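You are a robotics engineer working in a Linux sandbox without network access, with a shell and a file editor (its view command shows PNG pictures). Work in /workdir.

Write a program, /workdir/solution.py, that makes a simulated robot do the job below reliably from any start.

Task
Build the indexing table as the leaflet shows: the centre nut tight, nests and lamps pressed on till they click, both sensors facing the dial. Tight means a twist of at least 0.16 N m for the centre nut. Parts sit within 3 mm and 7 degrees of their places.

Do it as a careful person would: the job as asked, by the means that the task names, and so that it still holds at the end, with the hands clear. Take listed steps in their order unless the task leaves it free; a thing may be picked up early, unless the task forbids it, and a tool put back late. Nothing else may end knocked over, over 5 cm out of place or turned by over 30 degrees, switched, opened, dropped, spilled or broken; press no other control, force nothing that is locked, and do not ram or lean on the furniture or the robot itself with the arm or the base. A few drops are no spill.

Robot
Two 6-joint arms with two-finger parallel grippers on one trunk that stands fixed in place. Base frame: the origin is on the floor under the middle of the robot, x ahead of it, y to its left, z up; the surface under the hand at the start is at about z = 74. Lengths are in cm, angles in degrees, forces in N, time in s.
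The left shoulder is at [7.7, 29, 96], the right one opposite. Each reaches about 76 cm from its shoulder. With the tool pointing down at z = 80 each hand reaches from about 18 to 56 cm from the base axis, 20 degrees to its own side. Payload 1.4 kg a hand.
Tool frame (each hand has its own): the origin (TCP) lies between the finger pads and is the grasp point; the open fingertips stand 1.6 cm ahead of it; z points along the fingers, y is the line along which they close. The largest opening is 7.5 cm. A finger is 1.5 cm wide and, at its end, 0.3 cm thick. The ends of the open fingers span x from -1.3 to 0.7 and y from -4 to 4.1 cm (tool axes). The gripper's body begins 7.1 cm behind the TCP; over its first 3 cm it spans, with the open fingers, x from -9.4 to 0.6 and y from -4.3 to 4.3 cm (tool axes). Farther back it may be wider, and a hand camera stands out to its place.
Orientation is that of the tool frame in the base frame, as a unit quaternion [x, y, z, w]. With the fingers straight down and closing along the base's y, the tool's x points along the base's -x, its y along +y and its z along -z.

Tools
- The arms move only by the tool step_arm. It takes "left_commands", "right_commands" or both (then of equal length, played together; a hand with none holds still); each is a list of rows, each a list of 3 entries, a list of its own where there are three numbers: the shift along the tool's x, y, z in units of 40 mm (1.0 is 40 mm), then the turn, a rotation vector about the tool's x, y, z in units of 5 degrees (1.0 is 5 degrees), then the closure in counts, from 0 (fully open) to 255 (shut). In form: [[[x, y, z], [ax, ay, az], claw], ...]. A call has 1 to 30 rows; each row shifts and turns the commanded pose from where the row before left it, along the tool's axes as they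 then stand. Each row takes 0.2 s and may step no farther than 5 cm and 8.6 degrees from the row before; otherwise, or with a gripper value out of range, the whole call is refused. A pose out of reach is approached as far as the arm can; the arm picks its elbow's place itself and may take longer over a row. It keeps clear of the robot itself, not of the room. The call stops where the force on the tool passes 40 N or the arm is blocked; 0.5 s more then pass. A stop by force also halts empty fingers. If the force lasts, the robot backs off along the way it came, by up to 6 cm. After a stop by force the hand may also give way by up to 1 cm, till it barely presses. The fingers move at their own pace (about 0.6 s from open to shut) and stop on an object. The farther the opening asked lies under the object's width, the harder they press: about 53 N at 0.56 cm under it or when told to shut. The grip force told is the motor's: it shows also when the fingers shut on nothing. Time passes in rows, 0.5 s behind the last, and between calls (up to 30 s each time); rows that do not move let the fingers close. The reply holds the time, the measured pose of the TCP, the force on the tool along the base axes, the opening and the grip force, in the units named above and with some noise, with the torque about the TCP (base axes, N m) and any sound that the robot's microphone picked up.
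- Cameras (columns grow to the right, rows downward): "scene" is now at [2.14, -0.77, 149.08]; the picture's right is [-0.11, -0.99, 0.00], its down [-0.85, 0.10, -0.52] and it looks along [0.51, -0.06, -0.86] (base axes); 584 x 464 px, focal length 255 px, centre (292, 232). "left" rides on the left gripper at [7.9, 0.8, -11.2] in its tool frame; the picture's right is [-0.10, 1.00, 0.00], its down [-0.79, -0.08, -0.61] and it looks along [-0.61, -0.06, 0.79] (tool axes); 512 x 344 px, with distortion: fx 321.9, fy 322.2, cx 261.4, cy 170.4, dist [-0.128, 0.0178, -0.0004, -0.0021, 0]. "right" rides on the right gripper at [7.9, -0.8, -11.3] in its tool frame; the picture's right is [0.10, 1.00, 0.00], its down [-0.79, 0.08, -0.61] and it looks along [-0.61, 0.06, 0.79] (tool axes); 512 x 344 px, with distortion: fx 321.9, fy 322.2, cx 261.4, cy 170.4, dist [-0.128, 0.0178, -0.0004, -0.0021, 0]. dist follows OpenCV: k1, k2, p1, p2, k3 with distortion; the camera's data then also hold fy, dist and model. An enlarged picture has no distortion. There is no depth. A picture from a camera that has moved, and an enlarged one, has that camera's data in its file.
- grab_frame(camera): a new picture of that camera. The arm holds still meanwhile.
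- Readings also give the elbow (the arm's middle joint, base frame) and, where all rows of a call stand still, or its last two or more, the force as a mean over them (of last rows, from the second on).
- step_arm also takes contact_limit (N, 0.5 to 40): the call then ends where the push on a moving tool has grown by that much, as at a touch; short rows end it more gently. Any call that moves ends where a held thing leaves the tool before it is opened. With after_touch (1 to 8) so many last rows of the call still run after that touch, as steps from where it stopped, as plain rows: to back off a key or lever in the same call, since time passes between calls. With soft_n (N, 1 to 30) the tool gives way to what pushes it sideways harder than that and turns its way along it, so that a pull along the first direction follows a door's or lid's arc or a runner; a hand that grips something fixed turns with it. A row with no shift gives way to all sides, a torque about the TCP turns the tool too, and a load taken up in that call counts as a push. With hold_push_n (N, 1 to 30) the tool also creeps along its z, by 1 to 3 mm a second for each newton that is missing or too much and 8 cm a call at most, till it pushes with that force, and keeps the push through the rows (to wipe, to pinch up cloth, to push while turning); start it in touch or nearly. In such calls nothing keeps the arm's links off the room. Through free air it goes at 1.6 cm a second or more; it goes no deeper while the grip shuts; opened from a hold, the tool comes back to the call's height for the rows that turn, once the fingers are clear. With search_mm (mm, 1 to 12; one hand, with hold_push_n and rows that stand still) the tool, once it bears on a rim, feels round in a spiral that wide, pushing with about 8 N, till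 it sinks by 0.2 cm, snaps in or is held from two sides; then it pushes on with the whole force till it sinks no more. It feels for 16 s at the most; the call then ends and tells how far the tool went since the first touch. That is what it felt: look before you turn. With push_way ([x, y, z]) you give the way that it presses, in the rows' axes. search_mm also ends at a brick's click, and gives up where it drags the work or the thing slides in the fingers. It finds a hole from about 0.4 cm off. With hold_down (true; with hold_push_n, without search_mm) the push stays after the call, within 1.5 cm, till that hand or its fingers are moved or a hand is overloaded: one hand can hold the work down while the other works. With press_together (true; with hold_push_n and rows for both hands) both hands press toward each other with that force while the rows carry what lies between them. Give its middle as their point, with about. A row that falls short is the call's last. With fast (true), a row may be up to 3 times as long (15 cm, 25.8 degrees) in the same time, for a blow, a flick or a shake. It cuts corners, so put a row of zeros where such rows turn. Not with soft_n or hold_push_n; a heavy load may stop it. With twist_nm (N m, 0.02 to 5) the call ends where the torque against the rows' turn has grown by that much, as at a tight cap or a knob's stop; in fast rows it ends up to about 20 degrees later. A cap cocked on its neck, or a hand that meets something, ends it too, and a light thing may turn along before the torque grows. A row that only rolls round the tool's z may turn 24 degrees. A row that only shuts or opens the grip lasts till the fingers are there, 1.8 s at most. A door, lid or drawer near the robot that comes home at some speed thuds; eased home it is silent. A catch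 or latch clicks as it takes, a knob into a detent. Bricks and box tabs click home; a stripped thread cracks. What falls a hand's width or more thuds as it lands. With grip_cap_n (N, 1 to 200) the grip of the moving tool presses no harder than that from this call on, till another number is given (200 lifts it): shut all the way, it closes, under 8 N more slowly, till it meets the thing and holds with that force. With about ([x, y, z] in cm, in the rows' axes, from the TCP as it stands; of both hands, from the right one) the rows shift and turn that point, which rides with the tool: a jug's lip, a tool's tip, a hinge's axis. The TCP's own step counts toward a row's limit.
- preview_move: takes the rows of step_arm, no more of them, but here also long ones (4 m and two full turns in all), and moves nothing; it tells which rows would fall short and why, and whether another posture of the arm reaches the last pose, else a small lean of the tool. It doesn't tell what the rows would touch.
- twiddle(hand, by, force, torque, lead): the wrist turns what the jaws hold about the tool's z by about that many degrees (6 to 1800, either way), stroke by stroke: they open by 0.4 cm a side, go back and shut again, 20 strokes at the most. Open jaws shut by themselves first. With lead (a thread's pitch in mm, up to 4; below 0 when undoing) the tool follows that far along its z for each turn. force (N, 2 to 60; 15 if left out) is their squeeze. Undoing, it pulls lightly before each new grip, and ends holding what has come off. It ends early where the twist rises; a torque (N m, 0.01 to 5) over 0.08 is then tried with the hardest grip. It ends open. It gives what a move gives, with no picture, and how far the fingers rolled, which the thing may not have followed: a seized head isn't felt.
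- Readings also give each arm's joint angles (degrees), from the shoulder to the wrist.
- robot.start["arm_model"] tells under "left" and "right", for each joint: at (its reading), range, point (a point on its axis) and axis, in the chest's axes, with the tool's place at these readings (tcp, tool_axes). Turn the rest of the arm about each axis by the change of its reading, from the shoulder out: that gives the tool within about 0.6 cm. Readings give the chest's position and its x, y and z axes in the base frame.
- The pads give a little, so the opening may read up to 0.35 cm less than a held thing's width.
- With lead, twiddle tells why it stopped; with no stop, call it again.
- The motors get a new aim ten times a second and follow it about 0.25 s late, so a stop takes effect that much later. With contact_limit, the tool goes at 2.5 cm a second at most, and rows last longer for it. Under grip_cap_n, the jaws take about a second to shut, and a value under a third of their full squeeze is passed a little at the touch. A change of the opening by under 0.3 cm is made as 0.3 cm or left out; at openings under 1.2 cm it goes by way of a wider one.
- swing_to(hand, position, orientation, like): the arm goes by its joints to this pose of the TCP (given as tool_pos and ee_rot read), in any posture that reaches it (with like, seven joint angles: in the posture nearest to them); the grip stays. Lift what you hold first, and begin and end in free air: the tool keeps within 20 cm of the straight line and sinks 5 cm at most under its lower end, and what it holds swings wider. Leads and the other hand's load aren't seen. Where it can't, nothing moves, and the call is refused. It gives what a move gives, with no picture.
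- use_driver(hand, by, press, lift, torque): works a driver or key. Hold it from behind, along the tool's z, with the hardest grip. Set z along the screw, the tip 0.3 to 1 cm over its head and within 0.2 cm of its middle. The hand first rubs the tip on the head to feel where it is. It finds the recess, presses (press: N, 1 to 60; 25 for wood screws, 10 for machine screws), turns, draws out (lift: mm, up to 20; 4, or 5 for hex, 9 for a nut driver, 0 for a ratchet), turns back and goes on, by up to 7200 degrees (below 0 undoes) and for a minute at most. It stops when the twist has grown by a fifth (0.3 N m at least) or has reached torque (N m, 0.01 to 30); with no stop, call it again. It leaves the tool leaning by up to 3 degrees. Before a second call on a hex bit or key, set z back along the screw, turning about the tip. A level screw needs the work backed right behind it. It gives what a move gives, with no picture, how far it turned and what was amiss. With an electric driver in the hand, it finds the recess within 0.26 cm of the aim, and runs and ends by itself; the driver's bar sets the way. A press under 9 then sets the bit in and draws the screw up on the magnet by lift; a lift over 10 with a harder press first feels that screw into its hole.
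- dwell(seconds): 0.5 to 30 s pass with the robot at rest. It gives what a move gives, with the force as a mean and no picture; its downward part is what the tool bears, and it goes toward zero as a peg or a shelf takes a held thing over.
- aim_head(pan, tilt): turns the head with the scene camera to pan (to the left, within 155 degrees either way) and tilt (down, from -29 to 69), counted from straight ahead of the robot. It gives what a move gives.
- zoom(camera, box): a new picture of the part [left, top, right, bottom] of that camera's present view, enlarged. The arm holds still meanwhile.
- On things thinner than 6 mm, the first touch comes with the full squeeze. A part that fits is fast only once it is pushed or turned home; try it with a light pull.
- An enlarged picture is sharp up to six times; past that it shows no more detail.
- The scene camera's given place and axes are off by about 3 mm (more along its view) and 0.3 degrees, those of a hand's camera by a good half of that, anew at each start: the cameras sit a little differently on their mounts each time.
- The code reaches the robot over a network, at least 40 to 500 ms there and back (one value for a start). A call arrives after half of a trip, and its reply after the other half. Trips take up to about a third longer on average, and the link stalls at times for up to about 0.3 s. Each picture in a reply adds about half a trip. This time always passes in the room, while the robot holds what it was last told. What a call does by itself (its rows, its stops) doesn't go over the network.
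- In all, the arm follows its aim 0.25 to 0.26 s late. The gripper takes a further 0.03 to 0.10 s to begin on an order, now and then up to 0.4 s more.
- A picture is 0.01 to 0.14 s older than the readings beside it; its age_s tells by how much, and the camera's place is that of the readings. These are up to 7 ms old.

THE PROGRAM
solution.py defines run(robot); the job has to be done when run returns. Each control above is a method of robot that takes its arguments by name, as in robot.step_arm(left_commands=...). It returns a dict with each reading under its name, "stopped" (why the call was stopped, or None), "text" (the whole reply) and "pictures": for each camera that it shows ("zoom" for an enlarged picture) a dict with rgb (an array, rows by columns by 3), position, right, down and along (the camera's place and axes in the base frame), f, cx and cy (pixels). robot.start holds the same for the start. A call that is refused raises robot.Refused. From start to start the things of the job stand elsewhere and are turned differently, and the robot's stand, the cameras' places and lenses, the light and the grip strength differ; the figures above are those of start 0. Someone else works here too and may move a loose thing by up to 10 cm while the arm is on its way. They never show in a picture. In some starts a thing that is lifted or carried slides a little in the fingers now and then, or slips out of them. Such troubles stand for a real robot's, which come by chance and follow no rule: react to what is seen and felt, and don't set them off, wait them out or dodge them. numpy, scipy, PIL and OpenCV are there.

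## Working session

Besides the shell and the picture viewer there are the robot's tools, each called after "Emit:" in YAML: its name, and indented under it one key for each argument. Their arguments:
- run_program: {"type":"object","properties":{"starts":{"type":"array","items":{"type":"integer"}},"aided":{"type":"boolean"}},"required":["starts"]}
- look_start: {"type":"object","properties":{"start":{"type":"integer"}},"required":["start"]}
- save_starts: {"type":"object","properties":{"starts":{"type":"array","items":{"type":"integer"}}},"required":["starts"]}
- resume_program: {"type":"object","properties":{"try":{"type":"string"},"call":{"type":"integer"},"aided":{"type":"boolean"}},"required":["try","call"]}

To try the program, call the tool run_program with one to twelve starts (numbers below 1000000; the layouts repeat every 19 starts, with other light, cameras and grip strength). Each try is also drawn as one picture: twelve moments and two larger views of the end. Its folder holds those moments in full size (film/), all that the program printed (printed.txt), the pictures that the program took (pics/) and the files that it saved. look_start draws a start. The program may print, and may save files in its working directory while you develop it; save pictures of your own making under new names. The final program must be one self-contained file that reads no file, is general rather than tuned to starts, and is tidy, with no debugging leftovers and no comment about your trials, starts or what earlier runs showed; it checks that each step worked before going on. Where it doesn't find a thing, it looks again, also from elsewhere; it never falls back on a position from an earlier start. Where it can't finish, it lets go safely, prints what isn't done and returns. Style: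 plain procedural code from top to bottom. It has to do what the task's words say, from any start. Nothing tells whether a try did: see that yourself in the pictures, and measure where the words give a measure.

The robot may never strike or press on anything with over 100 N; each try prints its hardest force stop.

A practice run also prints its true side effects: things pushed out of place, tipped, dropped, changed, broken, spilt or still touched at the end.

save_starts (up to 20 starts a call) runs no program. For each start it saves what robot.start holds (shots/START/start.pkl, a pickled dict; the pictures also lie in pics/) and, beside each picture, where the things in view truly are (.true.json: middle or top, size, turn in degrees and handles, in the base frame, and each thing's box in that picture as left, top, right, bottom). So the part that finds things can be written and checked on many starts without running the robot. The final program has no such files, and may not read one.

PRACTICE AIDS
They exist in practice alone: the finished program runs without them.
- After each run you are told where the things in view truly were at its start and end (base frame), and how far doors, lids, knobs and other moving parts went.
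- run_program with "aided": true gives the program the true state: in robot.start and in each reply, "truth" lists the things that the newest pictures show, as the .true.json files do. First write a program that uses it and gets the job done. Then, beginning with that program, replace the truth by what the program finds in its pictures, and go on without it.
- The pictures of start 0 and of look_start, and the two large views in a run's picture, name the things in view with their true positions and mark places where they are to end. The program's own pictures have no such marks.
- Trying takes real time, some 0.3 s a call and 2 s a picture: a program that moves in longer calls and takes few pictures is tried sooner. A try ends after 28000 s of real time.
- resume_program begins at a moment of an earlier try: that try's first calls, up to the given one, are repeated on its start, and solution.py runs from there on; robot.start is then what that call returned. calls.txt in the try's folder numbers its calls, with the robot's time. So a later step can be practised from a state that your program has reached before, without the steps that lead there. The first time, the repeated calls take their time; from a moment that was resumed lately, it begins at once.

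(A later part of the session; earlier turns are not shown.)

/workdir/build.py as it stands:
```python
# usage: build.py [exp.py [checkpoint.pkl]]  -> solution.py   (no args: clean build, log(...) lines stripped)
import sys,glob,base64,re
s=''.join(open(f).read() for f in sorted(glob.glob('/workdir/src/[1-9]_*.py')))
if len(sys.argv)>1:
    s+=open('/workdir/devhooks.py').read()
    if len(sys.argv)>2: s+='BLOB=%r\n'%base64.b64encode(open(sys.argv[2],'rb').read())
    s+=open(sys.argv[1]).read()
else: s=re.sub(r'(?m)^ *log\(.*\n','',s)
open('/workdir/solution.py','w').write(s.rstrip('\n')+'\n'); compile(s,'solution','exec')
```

```bash
cd /workdir && ls && wc -l src/*.py && df -h . | tail -1
```

```text
a1.py
a2.py
a3.py
a4.py
a5.py
build.py
cal.pkl
cal2.pkl
dev.py
devhooks.py
dims.py
e1.py
e2.py
e3.py
e4.py
e_1.py
e_2.py
e_3.py
e_4.py
e_5.py
ed.py
endv.py
lg.sh
lib.py
mont.py
pf.py
pics
rep.sh
runs
shots
solution.py
solution_040.py
src
src_038
src_039
src_040
src_ctx10
src_ctx11
src_ctx6
src_ctx7
src_ctx8
src_ctx9
start0
t1.py
t10.py
t11.py
t12.py
t13.py
t14.py
t15.py
t16.py
t17.py
t18.py
t19.py
t2.py
t20.py
t21.py
t22.py
t23.py
t24.py
t25.py
t26.py
t27.py
t28.py
t29.py
t3.py
t30.py
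t31.py
t32.py
t33.py
t34.py
t35.py
t36.py
t37.py
t38.py
t39.py
t4.py
t40.py
t41.py
t42.py
t43.py
t44.py
t45.py
t46.py
t47.py
t48.py
t49.py
t5.py
t50.py
t51.py
t52.py
t53.py
t54.py
t55.py
t56.py
t57.py
t58.py
t59.py
t6.py
t60.py
t61.py
t7.py
t8.py
t9.py
v
vis.py
x1.py
x10.py
x11.py
x12.py
x13.py
x14.py
x15.py
x16.py
x17.py
x2.py
x3.py
x4.py
x5.py
x6.py
x7.py
x8.py
x9.py
xf.py
    90 src/1_geometry.py
   180 src/2_shapes.py
   288 src/3_vision.py
   220 src/4_survey.py
   335 src/5_arms.py
   257 src/6_plan.py
    60 src/7_steps.py
   495 src/8_moves.py
   119 src/9_job.py
  2044 total
/dev/vda        252G   25G   57G  30% /
```

```bash
cd /workdir && python3 build.py && md5sum solution.py solution_040.py && diff solution.py solution_040.py
```

```text
048da7f1ce22e12bd95a27ee6d45f810  solution.py
d31545f8122cdbd4c56e87af68e9b00f  solution_040.py
1832,1833c1832,1833
< def centre_dial(job, arm, step):
<     """Turns the dial, by the last part that goes on it, to the middle of its play."""
---
> def centre_dial(job, arm):
>     """Turns the dial, by the part that the hand has just set on it, to the middle of its play."""
1835,1840c1835,1836
<     to_come = [other.name for other in job.steps.values() if other.part is None and rides_on(job, other, dial)]
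<     for _ in range(3 if to_come == [step.name] else 0):
<         see_seat(job, arm, step)
<         turned = yaw_of(inv(job.base) @ dial.part.pose)
<         if abs(turned) < 0.7:
<             return
---
>     turned = yaw_of(inv(job.base) @ dial.part.pose)
>     if abs(turned) > 1:
1843d1838
<         restack(job)
1878c1873,1874
<     centre_dial(job, arm, step)
---
>     if step.on and rides_on(job, job.steps[step.on], job.steps["dial"]):
>         centre_dial(job, arm)
```

```bash
cd /workdir && cat src/6_plan.py src/7_steps.py src/9_job.py
```

```text
# ---------------------------------------------------------------- keeping clear and choosing grips

CELL = 0.25
GRID_CORNER = np.array([-20, -110.0])
GRID_SHAPE = (880, 520)
TRUNK = [prism(rectangle(36, 110), 0, 85, None)]

# Grips: the tool's tilt and roll, how high the part is taken (0 to 1), and how far short of its middle.
GRIP_TILTS, GRIP_ROLLS, GRIP_HEIGHTS, GRIP_SHORTS = np.transpose(
    [(tilt, 0, height, 0) for tilt in np.r_[-40, -35, -30:0:10, 0:30:5, 30:45:2.5, 45:56:5] for height in (0, 0.5, 1)]
    + [(tilt, 0, height, short) for tilt in np.r_[42:67:1.5] for short in (0, 0.3, 0.6, 0.9, 1.2)
       for height in (0.5, 1) if height == 1 or short < 1]
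    + [(way * tilt, 0, height, 0) for tilt in range(70, 171, 10) for way in (1, -1)
       for height in (0, 1) if height == 0 or tilt > 110]
    + [(90, roll, 0, 0) for roll in (90, -90)])
FROM_THE_SIDE = np.abs(GRIP_TILTS) >= 70    # grips for a part that has fallen over
BEARING_STEP = 5
BEARINGS = np.arange(0, 360, BEARING_STEP)
JAW_PLAY = 1.6      # how much wider than a part the jaws stand while they go round it
HOVER = 3.0
AWKWARD = 15        # the cost from which on a plan is a last resort
TALLEST = 7.2       # of the loose parts: an empty hand travels above them, wherever they stand


def solids_of(parts):
    return [solid for part in parts if part.pose is not None for solid in placed(KINDS[part.kind].model, part.pose)]


def scenery(job, *without):
    """The solids of the base plate and of all parts that lie somewhere."""
    return placed(BASE, job.base) + solids_of(part for part in job.parts if all(part is not other for other in without))


def furniture(job):
    """The robot's trunk, and stairs that cover the leaning leaflet."""
    return TRUNK + [prism(rectangle(2, 43), 0, min(3.4 * (stair + 1), 27), None, job.leaflet @ flat(2 * stair + 0.7))
                    for stair in range(9)]


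def height_map(solids):
    """The height of some solids over each cell of the bench."""
    shapes = [(apply(solid["pose"], solid["corners"]), solid["planes"] is not None) for solid in solids]
    ground = np.full(GRID_SHAPE, BENCH_Z, np.float32)
    for corners, convex in sorted(shapes, key=lambda shape: shape[0][..., 2].max()):
        paint(ground, (corners[..., :2] - GRID_CORNER) / CELL, float(corners[..., 2].max()), convex)
    return ground


def widened(ground, margin):
    size = 2 * int(round(margin / CELL)) + 1
    return cv2.dilate(ground, cv2.getStructuringElement(cv2.MORPH_ELLIPSE, (size, size)))


def grounds_of(job, solids):
    """Height maps of some solids with a tight, a roomy and a wide margin."""
    ground = height_map(solids + furniture(job))
    return [widened(ground, margin) for margin in (0.25, 0.9, 2.0)]


def headroom(ground, poses, points):
    """For each pose, the least height of the points over the ground."""
    to_cells = (np.diag([1 / CELL, 1 / CELL, 1, 1]) @ flat(*(CELL / 2 - GRID_CORNER)) @ poses)[:, :3].astype(np.float32)
    points, rooms = np.c_[points, np.ones(len(points))].T.astype(np.float32), [np.zeros(0)]
    for first in range(0, len(poses), 100):
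        x, y, z = (to_cells[first:first + 100, axis] @ points for axis in range(3))
        cells = np.clip(y, 0, GRID_SHAPE[0] - 1).astype(np.int32) * GRID_SHAPE[1]
        cells += np.clip(x, 0, GRID_SHAPE[1] - 1).astype(np.int32)
        rooms.append((z - ground.take(cells)).min(1))
    return np.concatenate(rooms)


def travel(job, arm, goal):
    """Takes the tool to a pose: straight up, across just over all that is in the way, straight down."""
    start = tool_pose(arm)
    ends = motor_angles(arm, [start, goal])
    poses = true_pose(arm, np.linspace(*ends, int(np.abs(ends[1] - ends[0]).max() / 1.5) + 2), arm.errors)
    points = np.r_[finger_points(arm.gap), finger_points(max(arm.gap, arm.asked_gap)), arm.body]
    ground = widened(height_map(scenery(job) + furniture(job)), 2.5)
    if arm.load is None:
        ground = np.maximum(ground, BENCH_Z + TALLEST)
    else:
        points = np.r_[points, apply(arm.hold, KINDS[arm.load.kind].corners)]
    lift = np.maximum(0, 2.2 - headroom(ground, poses, points))
    heights = maximum_filter1d(poses[:, 2, 3] + lift, 5, mode="nearest")
    poses[:, 2, 3] = np.minimum(np.maximum.accumulate(heights), np.maximum.accumulate(heights[::-1])[::-1])
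    for leg in (line(start, poses[0]), poses, line(poses[-1], goal)):
        if len(leg) > 1:
            follow(job, arm, leg, 4.0 if arm.load is None else 3.0)


def grips_of(kind):
    """Tool poses in a part's frame: a row for each grip, a column for each bearing."""
    R = tool_turn(BEARINGS[None], GRIP_TILTS[:, None]) @ rot("z", GRIP_ROLLS[:, None])
    pad = R @ PAD + GRIP_SHORTS[:, None, None] * rot("z", BEARINGS)[..., 0]
    lowest = (R @ FINGERS[1]["corners"].T)[..., 2, :].min(-1)
    tips = KINDS[kind].tips[0] + GRIP_HEIGHTS[:, None] * min(np.ptp(KINDS[kind].tips), 1.2)
    sides = KINDS[kind].height * (0.5 - 0.25 * GRIP_HEIGHTS[:, None])
    heights = np.where(FROM_THE_SIDE[:, None], sides - pad[..., 2], tips - lowest)
    return frame(np.stack([-pad[..., 0], -pad[..., 1], heights], -1), R)


def strain(arm, poses):
    """A cost that grows toward the limits of the arm, and is infinite at them."""
    joints, stretch = wanted_angles(arm, poses)
    room = np.minimum(joints - JOINT_RANGE[0], JOINT_RANGE[1] - joints)
    room = np.c_[room - 4, (FULL_STRETCH - stretch) * 5]
    cost = 1.5 * (np.maximum(0, 1 - room / 15) ** 2).sum(1)
    return cost + np.select([room.min(1) < -1.5, room.min(1) < 0], [np.inf, AWKWARD])


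def pose_costs(arm, kind, poses, grounds, rise):
    """How awkward each tool pose is for gripping a part or letting it go, coming from so far above."""
    tilt, slant = -np.degrees(np.arcsin(np.clip(poses[:, 2, :2], -1, 1))).T
    cost = np.maximum(strain(arm, poses), strain(arm, raised(poses, rise))) + (tilt / np.where(tilt < 0, 25, 45)) ** 2
    cost += np.where((np.abs(slant) < 25) & (poses[:, 2, 2] < 0), (slant / 10) ** 2, np.inf)
    usable = np.flatnonzero(np.isfinite(cost))
    tight, roomy, wide = grounds
    fingers = np.vstack([finger_points(KINDS[kind].width + spare) for spare in (2 * CELL, JAW_PLAY)])
    for ground, points, needed, penalty in ((tight, fingers, -0.1, np.inf), (tight, arm.body, 0, np.inf),
                                            (tight, fingers, 0.05, AWKWARD), (roomy, arm.body, 0.3, AWKWARD),
                                            (roomy, fingers, 0.05, 0.6), (wide, arm.body, 0.7, 0.6),
                                            (wide, arm.body, 2.0, 0.4), (tight, SIGHT_LINE, 0, 1.5)):
        cost[usable[headroom(ground, poses[usable], points) < needed]] += penalty
        usable = usable[np.isfinite(cost[usable])]
    return cost


def grip_costs(arm, kind, pose, grounds, rise=HOVER):
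    poses = (pose @ grips_of(kind)).reshape(-1, 4, 4)
    costs = pose_costs(arm, kind, poses, grounds, rise).reshape(-1, len(BEARINGS))
    shallow = 0.6 * GRIP_HEIGHTS + 2 * GRIP_SHORTS + 3 * GRIP_SHORTS ** 2 + 2 * AWKWARD * (GRIP_SHORTS > 1)
    return costs + shallow[:, None]


def askew(kind, most=0):
    """For each grip, a cost for how far the jaws stand off the part's flats; a sensor's ends are flats too."""
    flats = KINDS[kind].flats
    angle = np.abs(wrapped(BEARINGS, flats)) if flats else np.zeros(len(BEARINGS))
    cost = np.where(angle > most, np.inf, angle / 10 + (angle / 15) ** 2)
    return np.where(GRIP_ROLLS[:, None] == 0, cost, 0 if kind == "sensor" else np.inf)


def shunned(part, hand):
    """For each grip, a cost for being like one with which this hand has failed at this part."""
    return sum(1.0 * (np.abs(GRIP_TILTS - GRIP_TILTS[row]) < 8)[:, None]
               + 1.0 * (np.abs(wrapped(BEARINGS - BEARINGS[column])) < 20)
               for side, row, column in part.failures if side == hand)


def turns_of(kind):
    """The angles by which a part can be turned and look the same."""
    return np.arange(0, 360, KINDS[kind].turn or BEARING_STEP)


def onward_costs(kind, at_end):
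    """For each grip, the least cost at the end of a carry, however the part is turned there."""
    return np.min([np.roll(at_end, turn // BEARING_STEP, 1) for turn in turns_of(kind)], 0)


def from_the_edge(job, points):
    return (np.array([32.5, 65]) - np.abs(apply(inv(job.bench), points)[..., :2])).min(-1)


def free_spots(job, part):
    """Clear places on the bench, near the robot, where a part can be put down and gripped anew."""
    radius = KINDS[part.kind].radius
    ground = height_map(scenery(job, part) + furniture(job))
    room = cv2.distanceTransform((ground <= BENCH_Z).astype(np.uint8), cv2.DIST_L2, 5) * CELL - radius
    rows, columns = np.mgrid[0:GRID_SHAPE[0]:4, 0:GRID_SHAPE[1]:4].reshape(2, -1)
    spots = np.c_[np.c_[columns, rows] * CELL + GRID_CORNER, np.full(len(rows), BENCH_Z)]
    usable = (from_the_edge(job, spots) > radius + 2.5) & (room[rows, columns] > 1.5)
    spots, cramped = spots[usable], 4 * np.maximum(0, 5 - room[rows, columns][usable])
    left, right = (np.abs(norm(spots[:, :2] - shoulder(hand)[:2]) - 40) for hand in SIDES)
    chosen = []
    for away in (np.maximum(left, right), left, right, left, right):
        chosen.append(spots[(away + cramped).argmin()])
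        cramped = cramped + 100 * (norm(spots - chosen[-1]) < 8)
    return chosen


def rests_at(part, spot):
    """The poses in which a part that has fallen over can be laid on a spot: on a side, or as it lies now."""
    kind = KINDS[part.kind]
    rests = [frame(spot + [0, 0, kind.width / 2], R) @ flat(z=-kind.height / 2) for R in ways_to_lie(part.kind, 45)]
    if abs(lean_of(part.pose) - 90) > 15:
        now = frame(R=part.pose[:3, :3]) @ flat(z=-kind.height / 2)
        rests += [flat(*spot, yaw) @ raised(now, -apply(now, kind.corners)[:, 2].min()) for yaw in range(0, 360, 45)]
    return [rest for rest in rests if apply(rest, kind.corners)[:, 2].min() > BENCH_Z - 0.3]


def seat_costs(job, step, grounds):
    """For each hand, the cost of each grip for putting a step's part on its seat."""
    costs = {}
    for hand, arm in job.arms.items():
        cost = grip_costs(arm, step.kind, seat_of(job, step), grounds, step.rise + HOVER) + askew(step.kind)
        if step.fasten == "screw":
            cost = maximum_filter1d(cost, 100 // BEARING_STEP + 1, axis=1, mode="wrap")
        lever = (np.maximum(0, GRIP_TILTS - (28 if step.fasten else 35)) / 7) ** 2
        lever[(GRIP_SHORTS > 0) | FROM_THE_SIDE] = np.inf
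        costs[hand] = onward_costs(step.kind, cost) + lever[:, None]
    return costs


def cheapest(plans):
    return min(plans, key=lambda plan: plan.cost)


def plan_carry(job, part, step=None, solids=None):
    """Chooses a hand and a grip that take a part to a step's seat, or to a spot from where that works.

    Without a step it goes to a spot. A part that has fallen over is stood on the bench first, and
    may before that have to be laid another way round. The plan's cost is infinite where nothing works.
    """
    kind, grips, plans, fallen = part.kind, grips_of(part.kind), [], lean_of(part.pose) > 40
    grounds = grounds_of(job, scenery(job, part) if solids is None else solids)
    seated = seat_costs(job, step, grounds) if step else dict.fromkeys(SIDES, 0)

    def costs_at(pose):
        return {hand: grip_costs(arm, kind, pose, grounds) + shunned(part, hand) for hand, arm in job.arms.items()}

    def least(costs, onward):
        return min((costs[hand] + askew(kind) + onward[hand]).min() for hand in SIDES)

    def consider(onward, spot, extra, off_flats=0):
        for hand in SIDES:
            costs = here[hand] + askew(kind, off_flats) + onward[hand] + extra
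            best = np.unravel_index(costs.argmin(), costs.shape)
            plans.append(SimpleNamespace(cost=costs[best], arm=job.arms[hand], part=part, grip=grips[best], spot=spot,
                                         choice=(hand, *best)))

    def consider_spot(spot, costs, extra):
        extra += 1.5 * (part.moves + 1) + 0.3 * max(0, 8 - from_the_edge(job, spot[:3, 3]))
        consider({hand: onward_costs(kind, costs[hand]) for hand in SIDES}, spot, extra, 30)

    here = costs_at(part.pose)
    consider(seated, None, 0 if step and not fallen else np.inf)
    for spot in free_spots(job, part) if cheapest(plans).cost > 2.5 else ():
        there = costs_at(flat(*spot))
        for yaw in yaws_of(kind):
            turned = {hand: np.roll(there[hand], -yaw // BEARING_STEP, 1) for hand in SIDES}
            consider_spot(flat(*spot, yaw), turned, least(turned, seated))
        rests = rests_at(part, spot) if fallen else []
        lying = [costs_at(rest) for rest in rests]
        to_stand = [least(costs, {hand: there[hand].min(1, keepdims=True) for hand in SIDES}) + 5 for costs in lying]
        by_way_of = {hand: np.min([onward_costs(kind, costs[hand]) + extra + 5 for costs, extra in zip(lying, to_stand)]
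                                  or [np.inf], 0) for hand in SIDES}
        for rest, costs, extra in zip(rests, lying, to_stand):
            consider_spot(rest, costs, min(extra, least(costs, by_way_of)))
    return cheapest(plans)


def turn_costs(job, arm, place, turns, rise):
    """How awkward it is to set the held part at a place, for each of these turns."""
    poses = place @ frame(R=rot("z", turns)) @ inv(arm.hold)
    return pose_costs(arm, arm.load.kind, poses, grounds_of(job, scenery(job)), rise + HOVER)


# ---------------------------------------------------------------- the steps of the leaflet

THREAD_LENGTH = 0.7
THREAD_PITCH = 0.125


def leaflet_steps():
    """Each step: the kind of part, the step that it sits on (None: the base plate), its pose on
    that, how far it slides down, how it is fastened, and how high it rests until then."""
    def step(name, kind, on, seat, rise, fasten=None, rest=0.0):
        return SimpleNamespace(name=name, kind=kind, on=on, seat=seat, rise=rise, fasten=fasten, rest=rest,
                               part=None, yaw=0.0)

    steps = [step("tall bush", "tall bush", None, flat(), 7.7),
             step("short bush", "short bush", None, flat(0, -7), 3.3),
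             step("crank", "crank", None, flat(0, -7, 1.2, -90), 2.1),
             step("star wheel", "star wheel", None, flat(z=1.8), 5.9),
             step("dial", "dial", "star wheel", flat(z=2.6), 3.3),
             step("centre nut", "nut", None, flat(z=6.7), 1.0, "screw", THREAD_LENGTH)]
    stations = {"blue": 90, "green": 0, "yellow": -90, "red": 180}
    steps += [step("nest for " + shade, "nest", "dial", flat(yaw=yaw) @ flat(5.35, 0, 0.6), 0.6, "click")
              for shade, yaw in stations.items()]
    steps += [step(shade + " workpiece", shade + " workpiece", "nest for " + shade, flat(z=1.05), 0.85)
              for shade in stations]
    posts = {"far": flat(9.6, 0, 0, 180), "left": flat(0, 9.6, 0, -90)}
    steps += [step(side + " post", "post", None, seat, 1.5) for side, seat in posts.items()]
    steps += [step(side + " sensor", "sensor", side + " post", flat(z=6.2), 1.0) for side in posts]
    steps += [step("green lamp", "green lamp", None, flat(8.5, -12.5, 1.4), 0.7, "click", 0.42),
              step("red lamp", "red lamp", "green lamp", flat(z=3.25), 0.75, "click", 0.42)]
    return {entry.name: entry for entry in steps}


def seat_of(job, step):
    """The pose that a step's part is to have; what it sits on may be turned within its play."""
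    below = job.steps.get(step.on)
    return (seat_of(job, below) @ flat(yaw=below.yaw) if below else job.base) @ step.seat


def done_steps(job):
    return [step for step in job.steps.values() if step.part is not None]


def next_step(job):
    return next((step for step in job.steps.values() if step.part is None), None)


def loose_parts(job, kind=None):
    return [part for part in job.parts if kind in (None, part.kind) and part.pose is not None
            and all(part is not step.part for step in job.steps.values())]


def restack(job):
    for step in done_steps(job):
        step.part.pose = seat_of(job, step) @ flat(yaw=step.yaw)


def rides_on(job, step, carrier):
    return step is carrier or (step.on is not None and rides_on(job, job.steps[step.on], carrier))


# ---------------------------------------------------------------- the job

def carry(job, plan, step):
    log('CARRY', plan.part.kind, '->', step.name if plan.spot is None else (plan.spot[:2, 3], round(lean_of(plan.spot))), plan.arm.hand, 'tilt', GRIP_TILTS[plan.choice[1]], 'short', GRIP_SHORTS[plan.choice[1]], 'cost', plan.cost, 'from', plan.part.pose[:3, 3], 'lean', round(lean_of(plan.part.pose)))
    for arm in job.arms.values():
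        if arm is not plan.arm:
            park(job, arm)
    plan.part.failures.append(plan.choice)
    pick_up(job, plan.arm, plan.part, plan.grip)
    if plan.arm.load is not None and plan.spot is None:
        put_on(job, plan.arm, step)
    elif plan.arm.load is not None:
        put_down(job, plan.arm, plan.spot)
    plan.part.failures.pop()


def best_plan(job, parts, step):
    """A plan that gets one of these parts on its way, or clears away a neighbour that makes this awkward."""
    plan = cheapest(plan_carry(job, part, step) for part in parts)
    part, limit = plan.part, max(AWKWARD, plan.cost - AWKWARD / 2)
    others = [other for other in loose_parts(job) if other is not part and other.moves < 3]
    others = sorted(others, key=lambda other: norm(other.pose[:2, 3] - part.pose[:2, 3]))[:5]
    groups = [[other] for other in others] + [others[:count] for count in range(2, len(others) + 1)]
    for group in groups if plan.cost > AWKWARD else ():
        if plan_carry(job, part, step, scenery(job, part, *group)).cost < limit:
            easier = cheapest(plan_carry(job, other) for other in group)
            if easier.cost < limit:
                return easier
    return plan


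def shut_in(job, part):
    """Whether a part will be much more awkward to take once the steps before its own are done."""
    steps = list(job.steps.values())
    last = max(index for index, step in enumerate(steps) if step.kind == part.kind)
    built = [SimpleNamespace(kind=step.kind, pose=seat_of(job, step)) for step in steps[:last]]
    costs = []
    for parts in (built, []):
        grounds = grounds_of(job, placed(BASE, job.base) + solids_of(parts))
        costs.append(min((grip_costs(arm, part.kind, part.pose, grounds) + askew(part.kind, 30)).min()
                         for arm in job.arms.values()))
    return costs[0] > min(costs[1] + 1.6, AWKWARD)


def next_plan(job, step):
    """What to carry next: a part that the table would shut in, else the step's own or what blocks it."""
    for part in loose_parts(job) if not done_steps(job) else ():
        if part.moves < 2 and shut_in(job, part):
            plan = best_plan(job, [part], None)
            if np.isfinite(plan.cost):
                return plan
    parts = loose_parts(job, step.kind)
    require(parts, "it is not in sight")
    plan = best_plan(job, [part for part in parts if part.astray] or parts, step)
    require(np.isfinite(plan.cost), "no hand gets at it")
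    return plan


def clear_hands(job):
    """After a setback: lets go of what is stuck, puts down what else is held, and frees the fingers."""
    for arm in job.arms.values():
        if arm.load is not None and holds_fast(job, arm):
            let_go(job, arm)
        spots = [] if arm.load is None else [flat(*spot) for spot in free_spots(job, arm.load)]
        spots.sort(key=lambda spot: turn_costs(job, arm, spot, turns_of(arm.load.kind), 0).min())
        for spot in spots:
            if arm.load is not None:
                with suppress(RuntimeError, job.robot.Refused):
                    put_down(job, arm, spot)
        arm.load = None
        set_gap(job, arm, arm.asked_gap or arm.gap + JAW_PLAY)


def work(job):
    """Does the steps in their order. It looks round first, after each setback and when all is built."""
    setbacks, stale = Counter(), True
    for _ in range(150):
        step = next_step(job)
        try:
            if stale:
                clear_hands(job)
                look_round(job)
            elif step:
                carry(job, next_plan(job, step), step)
            else:
                return
            stale = step is not None and next_step(job) is None
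        except Exception as trouble:
            name = step.name if step else "last look"
            print(f"{name}: {trouble}")
            log('TROUBLE', name, trouble, '' if type(trouble) is RuntimeError else 'CRASH ' + traceback.format_exc()); shot(job, 'trouble%d' % _N[1])
            setbacks[name], stale = setbacks[name] + 1, True
            if setbacks[name] > 6:
                return


def new_job(robot):
    steps = leaflet_steps()
    parts = [SimpleNamespace(kind=step.kind, pose=None, astray=False, clicked=False, moves=0, failures=[])
             for step in steps.values()]
    job = SimpleNamespace(robot=robot, base=None, steps=steps, parts=parts, accepted=[],
                          arms={hand: new_arm(hand, robot.start) for hand in SIDES},
                          wide={hand: as_view(robot.start["pictures"][hand]) for hand in SIDES})
    for arm in job.arms.values():
        stay(job, arm)
    return job


def run(robot):
    job = new_job(robot)
    work(job)
    for _ in range(2):
        with suppress(RuntimeError, robot.Refused):
            clear_hands(job)
            for arm in job.arms.values():
                park(job, arm)
    undone = [step.name for step in job.steps.values() if step.part is None]
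    print("Not done: " + ", ".join(undone) if undone else "The indexing table is built.")
```

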